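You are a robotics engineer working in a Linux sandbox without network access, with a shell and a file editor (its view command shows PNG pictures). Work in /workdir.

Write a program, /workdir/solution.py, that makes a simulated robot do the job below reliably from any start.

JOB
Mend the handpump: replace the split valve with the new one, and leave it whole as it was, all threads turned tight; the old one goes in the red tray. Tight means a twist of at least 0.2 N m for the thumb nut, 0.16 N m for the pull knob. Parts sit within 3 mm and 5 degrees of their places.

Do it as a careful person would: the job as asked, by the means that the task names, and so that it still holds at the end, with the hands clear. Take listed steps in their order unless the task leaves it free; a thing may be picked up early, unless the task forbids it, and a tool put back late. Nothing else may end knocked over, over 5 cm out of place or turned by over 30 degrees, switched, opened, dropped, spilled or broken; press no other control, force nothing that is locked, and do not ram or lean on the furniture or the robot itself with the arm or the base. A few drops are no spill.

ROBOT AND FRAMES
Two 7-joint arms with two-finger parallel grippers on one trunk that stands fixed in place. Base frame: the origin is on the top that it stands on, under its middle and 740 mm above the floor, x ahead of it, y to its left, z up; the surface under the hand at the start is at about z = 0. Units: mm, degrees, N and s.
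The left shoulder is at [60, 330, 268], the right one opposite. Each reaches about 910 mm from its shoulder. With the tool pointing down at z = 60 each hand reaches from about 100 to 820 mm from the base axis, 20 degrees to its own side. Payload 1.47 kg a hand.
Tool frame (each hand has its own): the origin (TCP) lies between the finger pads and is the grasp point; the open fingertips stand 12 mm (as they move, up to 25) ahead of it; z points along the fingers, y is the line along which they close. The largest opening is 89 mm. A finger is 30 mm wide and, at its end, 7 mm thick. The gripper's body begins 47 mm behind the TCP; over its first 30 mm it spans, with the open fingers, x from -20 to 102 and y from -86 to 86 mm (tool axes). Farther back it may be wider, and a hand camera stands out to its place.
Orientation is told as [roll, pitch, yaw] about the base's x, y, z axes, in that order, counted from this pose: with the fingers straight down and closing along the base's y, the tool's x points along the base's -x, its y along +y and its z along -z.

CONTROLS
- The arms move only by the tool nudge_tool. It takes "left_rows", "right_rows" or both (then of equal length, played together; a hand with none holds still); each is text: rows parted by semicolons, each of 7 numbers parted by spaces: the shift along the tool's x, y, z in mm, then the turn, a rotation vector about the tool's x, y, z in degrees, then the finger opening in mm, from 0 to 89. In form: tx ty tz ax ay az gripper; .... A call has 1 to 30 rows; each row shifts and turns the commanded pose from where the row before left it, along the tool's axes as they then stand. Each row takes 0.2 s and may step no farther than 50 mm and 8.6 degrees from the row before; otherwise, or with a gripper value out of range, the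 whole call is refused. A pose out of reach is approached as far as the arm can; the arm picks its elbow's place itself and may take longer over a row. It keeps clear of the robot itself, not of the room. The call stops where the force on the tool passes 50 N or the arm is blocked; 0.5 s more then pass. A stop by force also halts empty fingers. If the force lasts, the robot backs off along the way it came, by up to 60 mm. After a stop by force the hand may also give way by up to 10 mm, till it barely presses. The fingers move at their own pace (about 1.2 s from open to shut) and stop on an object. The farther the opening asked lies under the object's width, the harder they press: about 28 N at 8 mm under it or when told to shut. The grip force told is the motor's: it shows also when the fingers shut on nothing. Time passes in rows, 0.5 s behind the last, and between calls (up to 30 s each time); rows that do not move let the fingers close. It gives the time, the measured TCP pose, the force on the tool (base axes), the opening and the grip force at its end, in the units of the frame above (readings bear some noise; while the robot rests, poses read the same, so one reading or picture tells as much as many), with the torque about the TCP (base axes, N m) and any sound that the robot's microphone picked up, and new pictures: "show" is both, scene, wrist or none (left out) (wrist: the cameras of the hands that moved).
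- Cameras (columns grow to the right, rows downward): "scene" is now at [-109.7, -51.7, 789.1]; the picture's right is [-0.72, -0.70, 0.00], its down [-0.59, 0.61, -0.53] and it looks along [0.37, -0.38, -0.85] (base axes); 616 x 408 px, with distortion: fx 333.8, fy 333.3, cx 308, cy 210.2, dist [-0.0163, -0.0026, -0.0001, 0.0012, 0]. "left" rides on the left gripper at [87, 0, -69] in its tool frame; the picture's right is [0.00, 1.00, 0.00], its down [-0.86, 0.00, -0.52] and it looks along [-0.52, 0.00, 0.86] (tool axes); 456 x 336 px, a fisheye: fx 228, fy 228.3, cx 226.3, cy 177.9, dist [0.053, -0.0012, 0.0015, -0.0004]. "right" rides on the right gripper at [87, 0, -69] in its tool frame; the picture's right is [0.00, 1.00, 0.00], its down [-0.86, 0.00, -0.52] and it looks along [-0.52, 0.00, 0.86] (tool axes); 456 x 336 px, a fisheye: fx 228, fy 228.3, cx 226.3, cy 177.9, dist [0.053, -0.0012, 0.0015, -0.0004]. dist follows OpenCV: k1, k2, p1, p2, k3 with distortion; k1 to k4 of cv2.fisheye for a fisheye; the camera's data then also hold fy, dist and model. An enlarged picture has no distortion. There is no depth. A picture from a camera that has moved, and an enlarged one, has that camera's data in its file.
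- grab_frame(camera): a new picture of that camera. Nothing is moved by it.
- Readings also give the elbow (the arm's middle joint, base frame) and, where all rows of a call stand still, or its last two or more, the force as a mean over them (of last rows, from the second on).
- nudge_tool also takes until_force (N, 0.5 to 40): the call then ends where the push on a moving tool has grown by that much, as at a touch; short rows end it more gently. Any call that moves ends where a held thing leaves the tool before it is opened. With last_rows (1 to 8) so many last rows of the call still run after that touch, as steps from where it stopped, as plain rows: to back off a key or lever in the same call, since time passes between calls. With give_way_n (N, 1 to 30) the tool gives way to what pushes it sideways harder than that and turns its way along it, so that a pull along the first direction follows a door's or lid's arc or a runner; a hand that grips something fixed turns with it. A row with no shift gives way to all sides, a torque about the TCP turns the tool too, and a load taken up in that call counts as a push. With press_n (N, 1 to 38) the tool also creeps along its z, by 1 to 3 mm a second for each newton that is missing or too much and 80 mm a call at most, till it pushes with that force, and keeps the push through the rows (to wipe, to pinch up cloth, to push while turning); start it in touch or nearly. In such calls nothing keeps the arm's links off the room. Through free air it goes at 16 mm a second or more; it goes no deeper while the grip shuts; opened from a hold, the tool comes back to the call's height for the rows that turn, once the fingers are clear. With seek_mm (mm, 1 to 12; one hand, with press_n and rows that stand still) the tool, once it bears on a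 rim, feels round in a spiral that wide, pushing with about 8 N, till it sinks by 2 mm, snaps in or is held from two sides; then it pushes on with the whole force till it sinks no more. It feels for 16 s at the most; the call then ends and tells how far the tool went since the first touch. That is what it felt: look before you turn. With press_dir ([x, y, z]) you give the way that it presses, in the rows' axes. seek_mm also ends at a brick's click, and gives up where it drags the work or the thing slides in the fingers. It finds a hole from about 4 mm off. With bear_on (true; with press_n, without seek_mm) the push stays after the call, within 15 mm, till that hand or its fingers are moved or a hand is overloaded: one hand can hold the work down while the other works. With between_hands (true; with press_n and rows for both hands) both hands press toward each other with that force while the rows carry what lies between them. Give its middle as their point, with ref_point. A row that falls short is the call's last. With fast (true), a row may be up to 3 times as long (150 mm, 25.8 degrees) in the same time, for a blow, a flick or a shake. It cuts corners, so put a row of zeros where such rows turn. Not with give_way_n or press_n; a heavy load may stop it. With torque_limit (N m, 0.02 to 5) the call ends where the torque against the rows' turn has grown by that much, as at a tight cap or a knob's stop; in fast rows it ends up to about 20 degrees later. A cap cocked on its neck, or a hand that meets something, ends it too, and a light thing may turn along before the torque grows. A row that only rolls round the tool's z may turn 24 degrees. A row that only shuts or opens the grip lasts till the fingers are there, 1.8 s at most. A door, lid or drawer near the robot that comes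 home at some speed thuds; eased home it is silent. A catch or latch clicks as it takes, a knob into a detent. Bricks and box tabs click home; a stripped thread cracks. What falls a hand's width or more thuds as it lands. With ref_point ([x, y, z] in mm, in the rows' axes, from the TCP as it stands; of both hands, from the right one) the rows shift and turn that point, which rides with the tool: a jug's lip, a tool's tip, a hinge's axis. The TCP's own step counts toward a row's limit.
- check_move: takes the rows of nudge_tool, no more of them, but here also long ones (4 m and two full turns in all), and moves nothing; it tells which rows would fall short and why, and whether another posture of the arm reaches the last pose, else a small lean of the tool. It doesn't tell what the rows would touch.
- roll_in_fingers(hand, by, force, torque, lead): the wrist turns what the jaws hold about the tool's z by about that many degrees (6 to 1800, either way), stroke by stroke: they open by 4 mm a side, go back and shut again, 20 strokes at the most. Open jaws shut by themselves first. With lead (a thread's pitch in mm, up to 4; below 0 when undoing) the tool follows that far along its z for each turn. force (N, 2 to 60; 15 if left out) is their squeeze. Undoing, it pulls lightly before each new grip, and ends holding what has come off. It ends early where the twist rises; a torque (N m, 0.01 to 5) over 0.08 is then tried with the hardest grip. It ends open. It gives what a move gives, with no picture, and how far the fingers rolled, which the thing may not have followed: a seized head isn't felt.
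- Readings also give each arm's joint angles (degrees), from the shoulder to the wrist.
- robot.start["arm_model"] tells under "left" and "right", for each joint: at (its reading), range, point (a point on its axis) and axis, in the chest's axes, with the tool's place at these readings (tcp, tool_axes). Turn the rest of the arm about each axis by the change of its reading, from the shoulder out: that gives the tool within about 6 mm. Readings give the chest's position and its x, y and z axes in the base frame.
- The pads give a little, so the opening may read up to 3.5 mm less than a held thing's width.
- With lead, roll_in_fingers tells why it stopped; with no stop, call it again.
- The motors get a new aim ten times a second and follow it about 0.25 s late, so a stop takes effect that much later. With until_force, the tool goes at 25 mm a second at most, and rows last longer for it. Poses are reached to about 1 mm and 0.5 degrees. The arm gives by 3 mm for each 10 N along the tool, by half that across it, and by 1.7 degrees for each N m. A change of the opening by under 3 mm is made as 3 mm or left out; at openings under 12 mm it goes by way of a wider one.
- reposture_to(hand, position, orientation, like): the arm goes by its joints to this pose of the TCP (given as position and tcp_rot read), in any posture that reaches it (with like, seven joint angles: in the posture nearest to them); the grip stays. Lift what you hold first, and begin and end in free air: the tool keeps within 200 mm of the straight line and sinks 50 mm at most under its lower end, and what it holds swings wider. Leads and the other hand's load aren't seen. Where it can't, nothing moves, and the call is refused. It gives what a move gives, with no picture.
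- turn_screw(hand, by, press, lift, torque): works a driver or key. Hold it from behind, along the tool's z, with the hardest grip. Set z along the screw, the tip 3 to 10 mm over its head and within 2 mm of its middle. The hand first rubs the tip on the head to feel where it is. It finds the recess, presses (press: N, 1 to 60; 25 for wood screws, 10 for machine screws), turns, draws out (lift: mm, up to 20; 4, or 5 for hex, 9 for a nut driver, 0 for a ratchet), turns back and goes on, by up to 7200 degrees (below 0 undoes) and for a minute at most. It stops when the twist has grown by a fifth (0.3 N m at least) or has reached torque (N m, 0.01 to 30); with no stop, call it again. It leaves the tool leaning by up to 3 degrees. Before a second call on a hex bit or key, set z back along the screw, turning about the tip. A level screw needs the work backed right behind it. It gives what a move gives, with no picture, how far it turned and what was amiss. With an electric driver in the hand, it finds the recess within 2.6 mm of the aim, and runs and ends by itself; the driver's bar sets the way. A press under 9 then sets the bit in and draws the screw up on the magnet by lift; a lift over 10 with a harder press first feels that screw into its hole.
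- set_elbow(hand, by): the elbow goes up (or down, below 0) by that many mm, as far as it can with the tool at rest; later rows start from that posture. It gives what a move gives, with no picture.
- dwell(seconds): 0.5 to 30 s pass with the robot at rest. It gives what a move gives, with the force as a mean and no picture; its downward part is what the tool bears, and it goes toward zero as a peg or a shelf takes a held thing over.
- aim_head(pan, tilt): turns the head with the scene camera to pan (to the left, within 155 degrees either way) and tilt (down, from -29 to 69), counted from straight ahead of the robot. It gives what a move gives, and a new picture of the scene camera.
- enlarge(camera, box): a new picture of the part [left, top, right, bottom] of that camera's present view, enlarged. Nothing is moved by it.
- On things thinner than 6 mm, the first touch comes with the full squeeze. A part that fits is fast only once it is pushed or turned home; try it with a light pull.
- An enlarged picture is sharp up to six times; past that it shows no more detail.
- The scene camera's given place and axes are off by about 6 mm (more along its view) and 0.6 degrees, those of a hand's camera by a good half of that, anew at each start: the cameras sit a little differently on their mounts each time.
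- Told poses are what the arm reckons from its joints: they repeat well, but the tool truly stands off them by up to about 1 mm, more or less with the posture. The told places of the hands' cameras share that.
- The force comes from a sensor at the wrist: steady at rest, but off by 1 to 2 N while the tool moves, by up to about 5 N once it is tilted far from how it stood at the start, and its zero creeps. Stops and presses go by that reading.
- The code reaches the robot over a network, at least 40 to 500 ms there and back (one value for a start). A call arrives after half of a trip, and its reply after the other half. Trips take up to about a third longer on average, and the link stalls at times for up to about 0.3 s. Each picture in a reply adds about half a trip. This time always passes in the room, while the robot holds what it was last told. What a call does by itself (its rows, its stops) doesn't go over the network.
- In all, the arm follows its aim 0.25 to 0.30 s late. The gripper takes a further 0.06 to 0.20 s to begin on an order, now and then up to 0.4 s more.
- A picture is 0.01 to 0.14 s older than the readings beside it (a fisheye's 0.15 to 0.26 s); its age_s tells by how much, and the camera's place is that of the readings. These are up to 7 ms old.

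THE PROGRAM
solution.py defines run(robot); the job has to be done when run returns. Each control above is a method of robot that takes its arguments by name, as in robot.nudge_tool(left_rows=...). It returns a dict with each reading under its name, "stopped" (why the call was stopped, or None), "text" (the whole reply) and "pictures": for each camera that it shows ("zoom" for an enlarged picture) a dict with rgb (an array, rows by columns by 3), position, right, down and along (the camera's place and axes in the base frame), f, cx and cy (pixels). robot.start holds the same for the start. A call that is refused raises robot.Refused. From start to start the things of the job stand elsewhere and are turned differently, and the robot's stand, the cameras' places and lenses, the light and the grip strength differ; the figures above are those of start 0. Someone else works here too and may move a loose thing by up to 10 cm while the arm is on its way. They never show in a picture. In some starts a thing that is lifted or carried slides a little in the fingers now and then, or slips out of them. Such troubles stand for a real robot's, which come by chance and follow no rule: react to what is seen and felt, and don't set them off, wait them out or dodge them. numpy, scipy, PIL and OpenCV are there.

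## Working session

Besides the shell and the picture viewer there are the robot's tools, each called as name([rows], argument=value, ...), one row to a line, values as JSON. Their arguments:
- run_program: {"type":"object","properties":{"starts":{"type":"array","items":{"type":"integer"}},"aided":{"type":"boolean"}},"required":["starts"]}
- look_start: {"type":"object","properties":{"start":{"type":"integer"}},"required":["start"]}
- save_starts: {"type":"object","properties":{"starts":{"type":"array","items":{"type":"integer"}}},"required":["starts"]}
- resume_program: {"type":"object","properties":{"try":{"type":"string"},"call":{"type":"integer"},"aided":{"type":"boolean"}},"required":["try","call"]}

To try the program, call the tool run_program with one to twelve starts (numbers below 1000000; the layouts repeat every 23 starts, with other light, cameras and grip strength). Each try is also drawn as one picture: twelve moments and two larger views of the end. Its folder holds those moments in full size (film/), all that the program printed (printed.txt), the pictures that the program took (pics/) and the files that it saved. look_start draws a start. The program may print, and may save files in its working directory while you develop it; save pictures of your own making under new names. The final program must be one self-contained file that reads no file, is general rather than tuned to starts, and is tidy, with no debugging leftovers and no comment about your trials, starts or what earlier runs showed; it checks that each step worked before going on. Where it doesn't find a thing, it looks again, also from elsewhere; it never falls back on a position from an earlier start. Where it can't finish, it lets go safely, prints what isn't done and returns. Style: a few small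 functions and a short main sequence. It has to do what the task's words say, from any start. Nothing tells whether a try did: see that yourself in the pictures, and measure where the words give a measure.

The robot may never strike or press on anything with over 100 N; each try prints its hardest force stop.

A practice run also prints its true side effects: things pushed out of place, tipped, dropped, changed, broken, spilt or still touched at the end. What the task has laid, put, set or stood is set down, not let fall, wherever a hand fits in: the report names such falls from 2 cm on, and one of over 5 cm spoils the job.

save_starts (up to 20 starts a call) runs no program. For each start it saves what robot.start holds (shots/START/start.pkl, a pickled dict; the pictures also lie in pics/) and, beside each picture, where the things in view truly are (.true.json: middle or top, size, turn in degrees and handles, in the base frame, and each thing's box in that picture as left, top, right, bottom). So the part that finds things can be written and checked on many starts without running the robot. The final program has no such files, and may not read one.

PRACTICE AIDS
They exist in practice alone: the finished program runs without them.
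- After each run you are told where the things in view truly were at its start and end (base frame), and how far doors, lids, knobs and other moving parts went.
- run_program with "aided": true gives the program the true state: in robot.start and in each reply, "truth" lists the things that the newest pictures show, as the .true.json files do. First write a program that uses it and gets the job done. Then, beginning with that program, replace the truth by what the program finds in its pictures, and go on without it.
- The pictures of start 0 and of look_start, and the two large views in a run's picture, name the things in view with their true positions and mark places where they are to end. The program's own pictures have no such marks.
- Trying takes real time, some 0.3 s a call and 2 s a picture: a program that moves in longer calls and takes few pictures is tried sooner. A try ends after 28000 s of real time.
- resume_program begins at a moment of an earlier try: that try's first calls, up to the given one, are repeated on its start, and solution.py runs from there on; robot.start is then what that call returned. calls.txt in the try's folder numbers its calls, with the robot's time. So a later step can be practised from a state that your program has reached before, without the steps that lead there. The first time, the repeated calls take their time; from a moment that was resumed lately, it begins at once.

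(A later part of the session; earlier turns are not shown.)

```bash
cd /workdir; wc -l src/*.py; cat src/b_camera.py
```

```text
  229 src/a_motion.py
  203 src/b_camera.py
  126 src/c_bench.py
  573 src/d_job.py
 1131 total


# ---------------------------------------------------------------- pictures

def project(view, points):
    """Pixel (column, row) of points in the base frame; far outside the picture for points behind the camera."""
    x, y, z = np.moveaxis((points - view["position"]) @ np.array([view["right"], view["down"], view["along"]]).T, -1, 0)
    k = view.get("dist", np.zeros(5))
    if view.get("model") == "fisheye":
        radius = np.hypot(x, y) + 1e-9
        angle = np.arctan2(radius, z)
        scale = angle * np.polyval([k[3], k[2], k[1], k[0], 1], np.minimum(angle, 1.4) ** 2) / radius
        u, v = x * scale, y * scale
    else:
        u, v = x / np.maximum(z, 1e-3), y / np.maximum(z, 1e-3)
        square = np.minimum(u * u + v * v, 2)
        scale = np.polyval([k[4], k[1], k[0], 1], square)
        u, v = (u * scale + 2 * k[2] * u * v + k[3] * (square + 2 * u * u),
                v * scale + 2 * k[3] * u * v + k[2] * (square + 2 * v * v))
    return np.stack([view["cx"] + view["f"] * u, view["cy"] + view.get("fy", view["f"]) * v], -1)


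def tinted(picture):
    """The picture with its colours as (redness, blueness, brightness) relative to the table's wood."""
    view = dict(picture, position=np.array(picture["position"], float))
    red, green, blue = np.moveaxis(np.log(picture["rgb"].astype(np.float32) + 4), -1, 0)
    tint = np.dstack([red - green, blue - green, (red + green + blue) / 3])
    pixels = tint[::2, ::2].reshape(-1, 3)
    ahead = sample(view, tint, plane(np.arange(-20, 260, 5.0), np.arange(-220, 220, 5.0), 0)).reshape(-1, 3)
    warm = ahead[(ahead[:, 0] > 0.18) & (ahead[:, 0] < 0.75) & (ahead[:, 1] < -0.15)]
    wood = np.median(warm, 0) if len(warm) > 1000 else np.float32([0.35, -0.4, np.median(pixels[:, 2])])
    for reach in (0.12, 0.09, 0.07):
        near = np.hypot(*(pixels[:, :2] - wood[:2]).T) < reach
        if near.mean() > 0.01:
            wood = np.median(pixels[near], 0)
    view["tint"] = tint - wood
    return view


def sample(view, image, points):
    """The image's values at points of the base frame, given as an array of rows and columns; NaN outside it."""
    where = project(view, points).astype(np.float32)
    return cv2.remap(image, where, None, cv2.INTER_LINEAR, borderMode=cv2.BORDER_CONSTANT, borderValue=(np.nan,) * 3)


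def plane(xs, ys, z):
    return np.stack(np.broadcast_arrays(xs[:, None], ys[None, :], z), -1)


def bare_wood(view):
    """1 where the picture shows the bare table top."""
    red, blue, bright = np.moveaxis(cv2.GaussianBlur(view["tint"], (0, 0), 0.8), -1, 0)
    wood = (abs(red + 0.02) < 0.13) & (blue > -0.17) & (blue < 0.2) & (bright > -1.1) & (bright < 0.7)
    return ndimage.binary_opening(ndimage.binary_closing(wood), iterations=2).astype(np.float32)


def fused(views, xs, ys, z=5):
    """The colours of a level plane by the vote of the views. Grey, as of the robot in the way, has no vote."""
    colours = np.array([sample(view, view["tint"], plane(xs, ys, z)) for view in views])
    colours[(colours[..., 0] < -0.15) & (colours[..., 0] > -0.48) & (colours[..., 1] > 0.15)] = np.nan
    colours[:, np.isfinite(colours[..., 0]).sum(0) < min(2, len(views))] = (-0.35, 0.4, 0)
    return np.nanmedian(colours, 0)


def greenness(colours):
    return np.exp(-0.5 * (((colours - (-0.63, 0.15, -0.3)) / (0.15, 0.25, 0.7)) ** 2).sum(-1))


def redness(colours):
    return np.exp(-0.5 * (((colours - (0.6, 0.2, -0.1)) / (0.2, 0.2, 0.6)) ** 2).sum(-1))


def brassiness(colours):
    """Brass is yellower than the wood, in its gleam as in its shade."""
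    red, blue = colours[..., 0], colours[..., 1]
    return np.clip((-red - blue - 0.15) / 0.2, 0, 1) * (blue < 0.05) * (red > -0.42)


def brass_map(views):
    """For each cell of the table, the share of the views that show brass there."""
    votes = np.array([brassiness(sample(view, view["tint"], plane(XS, YS, 10))) for view in views])
    return ndimage.gaussian_filter(np.nansum(votes, 0) / np.maximum(np.isfinite(votes).sum(0), 3), 2)


def peak(scores, xs, ys):
    """The place of the highest score, between the cells, and that score."""
    i, j = np.unravel_index(np.argmax(scores), scores.shape)
    place = []
    for line, k, axis in ((scores[:, j], i, xs), (scores[i], j, ys)):
        before, top, after = line[np.clip([k - 1, k, k + 1], 0, len(line) - 1)]
        place.append(axis[k] + (axis[1] - axis[0]) * 0.5 * (after - before) / (2 * top - before - after + 1e-9))
    return np.array(place), scores[i, j]


def find_patch(image, xs, ys, size):
    """The rectangle of this size that stands out most in the image: place, turn of its first side, contrast."""
    half = np.array(size) / 2 / (xs[1] - xs[0])
    reach = np.arange(-int(np.hypot(*half)) - 5, int(np.hypot(*half)) + 6)
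    offsets, best = plane(reach, reach, 0)[..., :2], (None, 0, -1)
    for turn in range(0, 180, 5):
        beyond = np.maximum(abs(offsets @ heading(turn)) - half[0], abs(offsets @ heading(turn + 90)) - half[1])
        inside, around = np.clip(0.5 - 0.8 * beyond, 0, 1), np.clip(2 - 0.8 * abs(beyond - 2.5), 0, 1)
        kernel = inside / inside.sum() - around / around.sum()
        place, score = peak(cv2.filter2D(image.astype(np.float32), -1, kernel, borderType=cv2.BORDER_CONSTANT), xs, ys)
        if score > best[2]:
            best = place, turn, score
    return best


def hub_side(view, place, yaw):
    """The yaw of a lying nut's axis, counted toward its hub."""
    ends = place + np.multiply.outer((1, -1), np.outer(np.arange(6, 12, 0.5), np.r_[heading(yaw), 0])) + (0, 0, 13)
    return yaw + 180 * np.argmax(np.nansum(brassiness(sample(view, view["tint"], ends)), 1))


def find_rings(view, guess, rings, reach, cell, taken=()):
    """Where level circles (radius, height and, if off the axis, x and y) best fit the view's edges, and how well (0 to 1)."""
    steps, total = int(reach / cell), 0
    for radius, z, *offset in rings:
        rim = int(radius / cell) + 3
        xs, ys = np.add.outer(guess[:2] + (offset or 0), np.arange(-steps - rim, steps + rim + 1) * cell)
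        patch = sample(view, view["tint"], plane(xs, ys, z))
        along_x, along_y = np.nan_to_num(np.gradient(cv2.GaussianBlur(patch * (1.5, 1.5, 1), (0, 0), 1), axis=(0, 1)))
        edges = ((along_x + 1j * along_y) ** 2).sum(-1) / ((along_x ** 2 + along_y ** 2).sum(-1) + 0.04 ** 2)
        offset = np.add.outer(np.arange(-rim, rim + 1), 1j * np.arange(-rim, rim + 1))
        ring = np.exp(-0.5 * ((abs(offset) - radius / cell) / 0.8) ** 2)
        total += signal.fftconvolve(edges, ring * np.exp(-2j * np.angle(offset)) / ring.sum(), "valid").real
    xs, ys = np.add.outer(guess[:2], np.arange(-steps, steps + 1) * cell)
    for place in taken:
        total[apart(plane(xs, ys, 0), place) < 20] = 0
    return peak(total / len(rings), xs, ys)


def fit_part(view, place, part):
    """Just where a part stands near this place, and how like it the thing there looks."""
    return find_rings(view, place, [(radius, place[2] + z) for radius, z in part.rings], 12, 0.4)


def remounted(view, mount, bias=0):
    """The view with its camera shifted and turned, in its own axes, by the six numbers of the mount."""
    axes = np.array([view["right"], view["down"], view["along"]])
    right, down, along = Rotation.from_rotvec(mount[3:], degrees=True).as_matrix() @ axes
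    return dict(view, position=view["position"] + mount[:3] @ axes + bias, right=right, down=down, along=along)


def on_pump(pump, along, across=0):
    """A place given along the line of the pump's tie rods and across it; the pump is (x, y, yaw)."""
    return pump[:2] + along * heading(pump[2]) + across * heading(pump[2] + 90)


def fit_pump(views, pump):
    """The pump's place and the hand camera's mount, from its nuts and foot bolts seen from several sides."""
    nuts = [(along, 0, [(12.8, 163.6), (4.4, 164.2)]) for along in (-ROD_SPAN, ROD_SPAN)]
    bolts = [(along, across, [(5.3, 13.6)]) for along, across in FOOT_BOLTS]
    fit = np.r_[pump, np.zeros(6)]

    def misfit(guess):
        errors = [(project(remounted(view, guess[3:]), np.r_[on_pump(guess, along, across), z]) - pixel)
                  * (view["position"][2] - z) / view["f"] for view, along, across, z, pixel in seen]
        return np.r_[np.ravel(errors) / 0.4, guess[3:6] / 4, guess[6:] / 0.4]

    for marks, reach in ((nuts, 18), (nuts + bolts, 6), (nuts + bolts, 2.5)):
        seen = []
        for view in views:
            true_view = remounted(view, fit[3:])
            for along, across, rings in marks:
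                place, score = find_rings(true_view, on_pump(fit, along, across), rings, reach, 0.4)
                if score > 0.5:
                    seen.append((view, along, across, rings[0][1], project(true_view, np.r_[place, rings[0][1]])))
        fit = optimize.least_squares(misfit, fit, loss="soft_l1").x
    require((abs(misfit(fit)[:-6]).reshape(-1, 2).max(1) < 3).sum() >= 7, "the pump's nuts and bolts are not seen")
    return fit[:3], fit[3:]


def spout_side(views, pump):
    """The pump's yaw, counted so that its spout points a quarter turn clockwise from it."""
    green = []
    for side in (-1, 1):
        spout = np.array([[np.r_[on_pump(pump, along, side * across), 118] for across in range(48, 70, 3)]
                          for along in (-3, 0, 3)])
        seen = [greenness(sample(view, view["tint"], spout)).mean() for view in views]
        green.append(np.nansum(np.square(seen)))
    return pump[2] + 180 * np.argmax(green)


def valve_yaw(view, place):
    """A valve's yaw, told by the gap in the thin dark cut round its flap."""
    points = place[:2] + np.arange(15.5, 21.5, 0.25)[:, None, None] * heading(np.arange(360))
    bright = sample(view, view["tint"], np.dstack([points, np.full(points.shape[:2], place[2] + 4)]))[..., 2]
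    cut = np.nan_to_num(np.minimum(bright[:-8], bright[8:]) - bright[4:-4]).max(0)
    cut = np.clip(cut / np.median(cut), 0.3, 0.6)
    return np.argmin(ndimage.gaussian_filter1d(cut, 30, mode="wrap")) - 90


def ear_holes(view, guess, z):
    """The middle and the yaw (x, y, yaw) of the hanging head, from the holes in its ears, under those of the guide plate."""
    pairs = [np.outer((-ROD_SPAN, ROD_SPAN), heading(guess[2] + turn)) for turn in range(-24, 25, 2)]
    fits = [find_rings(view, guess, [(5.25, z + up, *ear) for ear in ears for up in (0, 36.5)], 12, 1) for ears in pairs]
    best = np.argmax([score for _, score in fits])
    (first, second), scores = zip(*(find_rings(view, fits[best][0] + ear, [(5.25, z)], 3.5, 0.3) for ear in pairs[best]))
    scale, camera = 2 * ROD_SPAN / apart(first, second), view["position"][:2]
    require(min(scores) > 0.35 and abs(scale - 1) < 0.05, "the holes in the head's ears are not seen")
    return np.r_[camera + ((first + second) / 2 - camera) * scale, guess[2] + wrap(bearing(second - first) - guess[2])]
```

```bash
cd /workdir; cat src/a_motion.py
```

```text
"""Mend the handpump: open it, swap the split valve for the new one, close it and tighten its threads."""
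from contextlib import suppress
from dataclasses import dataclass, replace

import cv2
import numpy as np
from scipy import ndimage, optimize, signal
from scipy.spatial.transform import Rotation

# The pump, in mm. Its two tie rods lie on a line through its axis; heights are above the table.
ROD_SPAN, ROD_TOP, PITCH = 52, 166, 1.25
THREAD_START, NUT_HOME = 154.5, 147
HEAD_RISE, EAR_TOP = 46.5, 21
FOOT_BOLTS = [(along, across) for along in (-69, 69) for across in (-31, 31)]
NUT_TWIST, KNOB_TWIST = 0.3, 0.24
TRAY = 120, 96

# A pose of the tool is (x, y, z, yaw, tilt). The tilt is about the line of the jaws; above 0 it lifts the camera's side.
UP, TURN, TILT = np.eye(5)[2:]
LEAN = -15  # the tilt that keeps the wrist out where the work is close to the arm's base

# The hand as discs: offset toward its camera, along its jaws and toward the arm's base; radius; height over the TCP.
HAND = [(0, 0, 0, 34, -26), (0, 55, 0, 26, 20), (0, -55, 0, 26, 20), (0, 0, 0, 60, 42), (92, 0, 0, 20, 47),
        (-45, 0, 0, 30, 80), (0, 0, 0, 45, 130), (0, 0, 76, 55, 185), (0, 0, 160, 55, 210)]
GIVE = np.array([0.15, 0.15, 0.3])  # mm by which the arm gives for each newton
SHUNNED = 245  # an arm does not get this close to the other's base
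TALL, CRUISE = 280, 350  # the height allowed for unknown things, and one at which the TCP passes over them
XS, YS = np.arange(-300, 750, 4.0), np.arange(-800, 800, 4.0)


class Trouble(Exception):
    """A step did not work."""


def require(condition, complaint):
    if not condition:
        raise Trouble(complaint)


def wrap(angle):
    return (angle + 180) % 360 - 180


def heading(angle):
    return np.stack([np.cos(np.radians(angle)), np.sin(np.radians(angle))], -1)


def bearing(vector):
    return np.degrees(np.arctan2(vector[..., 1], vector[..., 0]))


def apart(a, b):
    return np.linalg.norm(np.asarray(a)[..., :2] - np.asarray(b)[..., :2], axis=-1)


def at_height(pose, z):
    return np.r_[pose[:2], z, pose[3:]]


def tool_axes(roll, pitch, yaw):
    return Rotation.from_euler("xyz", [roll, pitch, yaw], degrees=True).as_matrix() @ np.diag([-1.0, 1.0, -1.0])


def eased(steps):
    """Fractions of a way of so many steps, with shorter ones at both ends."""
    count = int(np.ceil(steps))
    if count < 2:
        return np.ones(1)
    pace = np.r_[0.35, 0.7, np.ones(count - 2), 0.7, 0.35]
    return np.cumsum(pace) / pace.sum()


# ---------------------------------------------------------------- moving

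class Arm:
    """One arm with its hand and the camera on it."""

    def __init__(self, robot, side):
        self.robot, self.side = robot, side
        model = robot.start["arm_model"][side]
        self.base, self.roll_sense = np.array(model["point"][0][:2]), np.sign(model["axis"][6][2])
        self.other_base = self.base * (1, -1)
        self.mount, self.bias, self.grip, self.idle_twist = np.zeros(6), np.zeros(3), 89, 0
        self.note(robot.start)
        self.sync()

    def note(self, reply):
        """Take in the readings. Tilts go in steps of 3 degrees, so that their scatter does not build up."""
        def read(name):
            return np.array(reply[f"{self.side}_{name}"], float)
        self.lean = read("tcp_rot")[:2]
        self.pose = np.r_[read("position"), read("tcp_rot")[2], 3 * round(self.lean[1] / 3)]
        self.force = np.array(reply.get(f"{self.side}_mean force", read("contact_force")), float)
        self.twist, self.width, self.joints = read("ft_torque")[2] - self.idle_twist, float(read("width")), read("joint angles")
        return reply

    def sync(self):
        self.aim, self.aim_lean = self.pose.copy(), self.lean.copy()

    def tare(self):
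        """The sensor's zero creeps: what it reads with the hand in free air counts as no twist."""
        self.idle_twist, self.twist = self.idle_twist + self.twist, 0

    def wrist_angle(self, pose):
        """0 where the hand's camera faces away from the arm's base."""
        return wrap(pose[..., 3] - bearing(pose[..., :2] - self.base) - 180)

    def wrist_place(self, pose):
        return pose[..., :2] + 247 * np.sin(np.radians(pose[..., 4:])) * heading(pose[..., 3])

    def stretch(self, pose):
        """How far the wrist is from the shoulder. Under 115 mm, the elbow would swing down over the table."""
        height = pose[..., 2] + 247 * np.cos(np.radians(pose[..., 4]))
        return np.hypot(apart(self.wrist_place(pose), self.base) - 76, height - 268)

    def facing(self, xy, z, wrist):
        return np.r_[xy[:2], z, bearing(xy[:2] - self.base) + 180 + wrist, 0]

    def rows(self, poses, grips):
        """The rows that lead the commanded pose through these poses, as a call's argument."""
        rows, place, axes = [], self.aim[:3], tool_axes(*self.aim_lean, self.aim[3])
        for pose, grip in zip(poses, grips):
            goal = tool_axes(0, pose[4], pose[3])
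            turn = Rotation.from_matrix(axes.T @ goal).as_rotvec(degrees=True)
            rows.append(" ".join(f"{v:.3f}" for v in (*axes.T @ (pose[:3] - place), *turn, grip)))
            place, axes = pose[:3], goal
        return {f"{self.side}_rows": "; ".join(rows)}

    def play(self, poses, grips=None, **options):
        """Run through the poses; tells whether a touch or twist asked for in the options ended it."""
        poses = np.array(poses, float)
        grips = np.broadcast_to(self.grip if grips is None else grips, len(poses))
        for i in range(0, len(poses), 30):
            part = poses[i:i + 30]
            reply = self.note(self.robot.nudge_tool(**self.rows(part, grips[i:i + 30]), **options))
            self.aim, self.aim_lean, self.grip = part[-1].copy(), np.r_[0, part[-1, 4]], grips[i:i + 30][-1]
            if reply["stopped"] or "out of reach" in reply["text"] or np.linalg.norm(self.pose[:3] - self.aim[:3]) > 8:
                self.sync()
                why = reply["stopped"] or "out of reach"
                upset = any(words in why for words in ("left the tool", "blocked", "out of reach"))
                require(options and not upset, f"the arm was stopped: {why}")
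                return True
        return False

    def line(self, goal, step):
        """Poses along a straight line, which starts and ends gently."""
        change = goal - self.aim
        change[3] = wrap(change[3])
        return self.aim + np.outer(eased(max(np.linalg.norm(change[:3]) / step, np.hypot(*change[3:]) / 8)), change)

    def arc(self, stops, step):
        """Poses that lead round the arm's base through the stops, the wrist staying within its range."""
        polar = np.array([[apart(pose, self.base), bearing(pose[:2] - self.base), pose[2], self.wrist_angle(pose), pose[4]]
                          for pose in (self.aim, *stops)])
        roll = self.joints[6] * self.roll_sense
        polar[0, 3] = roll + wrap(polar[0, 3] - roll)
        legs = []
        for start, change in zip(polar, np.diff(polar, axis=0)):
            length = np.linalg.norm([change[0], np.radians(change[1]) * (start[0] + max(change[0], 0)), change[2]])
            legs.append(start + np.outer(eased(max(length / step, np.hypot(change[1] + change[3], change[4]) / 8)), change))
        radius, angle, z, wrist, tilt = np.vstack(legs).T
        return np.c_[self.base + radius[:, None] * heading(angle), z, angle + 180 + wrist, tilt]

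    def fly(self, poses):
        """Run through free air, where the readings tell how far the commanded pose has drifted."""
        self.play(poses)
        self.aim[:3] += 0.5 * (self.pose[:3] - self.aim[:3])
        self.aim[3] += 0.5 * wrap(self.pose[3] - self.aim[3])
        self.aim_lean = 0.5 * (self.aim_lean + self.lean)

    def swing_out(self, radius, angle):
        if self.aim[2] < 400:
            self.level(400)
        self.fly(self.arc([self.facing(self.base + radius * heading(angle), 430, 0)], 45))

    def level(self, z, step=30):
        self.fly(self.line(at_height(self.aim, z), step))

    def centre(self, goal):
        for _ in range(4):
            self.fly(self.line(goal, 15))
            if apart(self.pose, goal) < 0.35:
                break

    def feel(self, goal, force, step=1.5):
        """Go straight toward the goal; tells whether something stopped the tool, twice in the same place."""
        touch = np.inf
        while self.play(self.line(goal, step), until_force=force):
            if np.linalg.norm(self.pose[:3] - touch) < 0.6:
                return True
            touch = self.pose[:3]
        return False

    def seek(self):
        """Feel round for the hole that the held thing has missed."""
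        self.note(self.robot.nudge_tool(**self.rows([self.aim] * 3, [self.grip] * 3), press_n=8, seek_mm=4))
        self.sync()

    def jaws(self, opening):
        self.play([self.aim] * 2, [self.grip, opening])

    def bears(self):
        """The steady downward pull on the tool."""
        self.play([self.aim] * 3)
        return -self.force[2]

    def raise_elbow(self):
        self.note(self.robot.set_elbow(hand=self.side, by=200))

    def tuck_elbow(self):
        """Close to its base the arm gets low only with the elbow swung to its left."""
        if self.joints[2] > -10:
            like = self.joints + (self.joints[2] + 30) * np.array([0.6, 0, -1, 0, -1, 0, 0.6])
            self.note(self.robot.reposture_to(hand=self.side, position=self.aim[:3].tolist(), like=like.tolist(),
                                              orientation=[0, float(self.aim[4]), float(wrap(self.aim[3]))]))

    def reaches(self, poses):
        return "every row is in reach" in self.robot.check_move(**self.rows(poses, [self.grip] * len(poses)))["text"]

    def frame(self):
        return self.robot.grab_frame(camera=self.side)["pictures"][self.side]

    def close_up(self, point, span):
        """An enlarged picture of what lies within the span round a point."""
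        frame = self.frame()
        pixels = project(frame, point + span * np.c_[heading(np.arange(0, 360, 45)), np.zeros(8)])
        box = np.clip(np.r_[pixels.min(0), pixels.max(0)], 0, frame["rgb"].shape[1::-1] * 2)
        zoom = self.robot.enlarge(camera=self.side, box=box.astype(int).tolist())["pictures"]["zoom"]
        return remounted(tinted(zoom), self.mount, self.bias)
```

```bash
cd /workdir; cat src/c_bench.py
```

```text
# ---------------------------------------------------------------- the bench

@dataclass(eq=False)
class Thing:
    """Something on the table, as an upright cylinder; its place is the middle of its foot."""
    name: str
    radius: float
    height: float
    place: np.ndarray = None
    yaw: float = 0
    stalk: float = 0    # the height of a thin upper part


@dataclass(eq=False)
class Part(Thing):
    hold: float = 0     # the TCP's height over its foot in the grip
    width: float = 0    # where it is gripped
    gap: float = 0      # the opening to take it and let it go
    rings: tuple = ()   # round edges to know it by: radius, height over its foot
    likeness: float = 0.5
    ways: tuple = ()    # ways to hold it in the pump, the plainest first, each as the three that follow
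    grips: tuple = ()   # the tool's yaws, from the pump's, at which the hand fits there
    tilt: float = 0
    sweep: int = 0      # how far a nut is turned to either side of that yaw
    fallen: Thing = None    # the same part lying on its side
    inverted: Thing = None  # and lying upside down
    upright: Thing = None   # of those two: the part as it should stand
    tip: int = 0        # of those two: how far the hand tips it to set it down
    size: tuple = ()    # of a part on its side: along its axis and across it
    seat: np.ndarray = None
    untouched: bool = False
    home: float = None  # of a nut: the TCP's height with the fingertips on it, as it was found

    def __post_init__(self):
        self.fallen, self.inverted = (form and replace(form, upright=self) for form in (self.fallen, self.inverted))

    def poses(self, places, yaws, tilt):
        """The tool's poses that hold the part at these places, with these yaws; a tilted finger has a lower corner."""
        x, y, z = np.transpose(places)
        return np.stack(np.broadcast_arrays(x, y, z + self.hold + 0.2 * abs(tilt), yaws, tilt), -1)


def new_parts():
    between_rods = [((33, -33, 147, -147), tilt, 0) for tilt in (0, -3)]
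    beside_knob = [((0, 180), 0, 40)] + [((off, -off, 180 - off, off - 180), -3, 40 - off) for off in (20, 24, 28)]
    fallen_nut = Part("fallen nut", 16, 26, hold=28, width=24.5, gap=38, grips=(0,), tilt=LEAN, tip=66, size=(13, 26))
    inverted_nut = Part("upside-down nut", 16, 17, hold=28, width=24.5, gap=38, grips=range(0, 360, 20), tilt=LEAN, tip=81,
                        rings=((12.8, 12.6), (4.4, 16.6)))
    fallen_barrel = Part("fallen barrel", 43, 52, hold=35, width=51.5, gap=77, grips=(0, 180), tilt=LEAN, tip=66, size=(70, 52))
    nuts = [Part(f"{which} thumb nut", 13, 17, hold=31, width=24.5, gap=33, rings=((12.8, 16.6), (4.4, 16.6)),
                 ways=beside_knob, fallen=fallen_nut, inverted=inverted_nut) for which in ("first", "second")]
    head = Part("head", 75, 75, stalk=177, hold=165, width=39.5, gap=50, rings=((20, 164), (18, 171), (16, 174)),
                likeness=0.3, ways=[((90, -90), 0, 0)])
    barrel = Part("barrel", 27, 68, hold=76, width=51.5, gap=68, rings=((26, 68), (23, 68)), likeness=0.65,
                  ways=between_rods, fallen=fallen_barrel)
    valves = [Part(f"{which} valve", 26, 19, hold=35, width=16, gap=26, rings=((26, 4), (13, 8), (8, 19)), ways=between_rods)
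              for which in ("split", "new")]
    return nuts, head, barrel, *valves


class Bench:
    """A map of the table top. What is neither bare wood nor a known thing counts as tall."""

    def __init__(self, views):
        self.cells, self.colours, self.brass, self.things = plane(XS, YS, 0), fused(views, XS, YS), brass_map(views), []
        votes = sum((sample(view, bare_wood(view), self.cells) > 0.5) * 1 for view in views)
        wood = ndimage.binary_opening(votes >= 2, iterations=3)
        patches = ndimage.label(wood)[0]
        table = patches == np.argmax(np.bincount(patches[wood]))
        self.top = cv2.fillConvexPoly(table * np.uint8(0), cv2.convexHull(cv2.findNonZero(table * np.uint8(1))), 1) > 0
        self.bare = ndimage.binary_opening(table & (votes >= 3), iterations=3)
        self.to_edge = 4 * ndimage.distance_transform_edt(self.bare)

    def near_wood(self, reach):
        return self.top & (4 * ndimage.distance_transform_edt(~self.bare) < reach)

    def find(self, colour, size):
        """The likeliest place and turn of an oblong thing of this colour and size."""
        place, turn, _ = find_patch(colour(self.colours) * self.near_wood(size[1] / 2 + 20), XS, YS, size)
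        return np.r_[place, 0], turn

    def find_valve(self, pump, ruled_out):
        """The likeliest place of the new valve: a disc that is yellower and lighter than the table on all its sides."""
        red, blue, bright = np.moveaxis(self.colours, -1, 0)
        ring = np.uint8(abs(np.hypot(*np.mgrid[-10:11, -10:11]) - 9.5) < 0.5)
        scores = np.min([cv2.GaussianBlur(image, (0, 0), 2.7) - cv2.dilate(cv2.GaussianBlur(image, (0, 0), 1.2), ring)
                         for image in (-blue - abs(red), bright - blue - abs(red))], 0)
        scores *= self.near_wood(46) * np.exp(-(apart(self.cells, pump + (100, 0, 0)) / 500) ** 2)
        for place, radius in ruled_out:
            scores[apart(self.cells, place) < radius] = 0
        return np.r_[peak(scores, XS, YS)[0], 0]

    def find_brass(self, views, ruled_out):
        """The likeliest place where brass has come to lie since the map was made, if any."""
        scores = brass_map(views) * self.near_wood(60) * (self.to_tall > 15) * (ndimage.maximum_filter(self.brass, 7) < 0.12)
        for place, radius in ruled_out:
            scores[apart(self.cells, place) < radius] = 0
        place, score = peak(ndimage.gaussian_filter(scores, 1), XS, YS)
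        return np.r_[place, 0] if score > 0.14 else None

    def mark_tall(self, known):
        unknown = self.top & ~self.bare
        for place, radius in known:
            unknown &= apart(self.cells, place) > radius
        self.to_tall = 4 * ndimage.distance_transform_edt(~ndimage.binary_opening(unknown, iterations=5))

    @staticmethod
    def at(image, xy):
        return ndimage.map_coordinates(image, [(xy[..., 0] - XS[0]) / 4, (xy[..., 1] - YS[0]) / 4], order=0, mode="nearest")

    def room(self, poses, base, load=None, skip=()):
        """For each pose, the least gap that the hand and its load leave to what stands on the table."""
        out, side, back, radius, up = np.array(HAND + ([(0, 0, 0, load.radius, -load.hold)] if load else [])).T[..., None]
        tilt = np.outer(np.arange(len(up)) < len(HAND), np.radians(poses[:, 4]))
        sin, cos = np.sin(tilt), np.cos(tilt)
        offsets = out * cos - up * sin, side, back
        directions = heading(poses[:, 3] + 180), heading(poses[:, 3] + 90), heading(bearing(base - poses[:, :2]))
        middle = poses[:, :2] + sum(offset[..., None] * direction for offset, direction in zip(offsets, directions))
        bottom = poses[:, 2] + up * cos + out * sin - radius * abs(sin)
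        gaps = [np.maximum(self.at(self.to_tall, middle) - radius, bottom - TALL)]
        gaps += [np.maximum(apart(middle, thing.place) - girth - radius, bottom - thing.place[2] - height)
                 for thing in self.things if thing is not load and thing not in skip
                 for girth, height in ((thing.radius, thing.height), (min(thing.radius, 25), thing.stalk))]
        return np.min(gaps, (0, 1))
```

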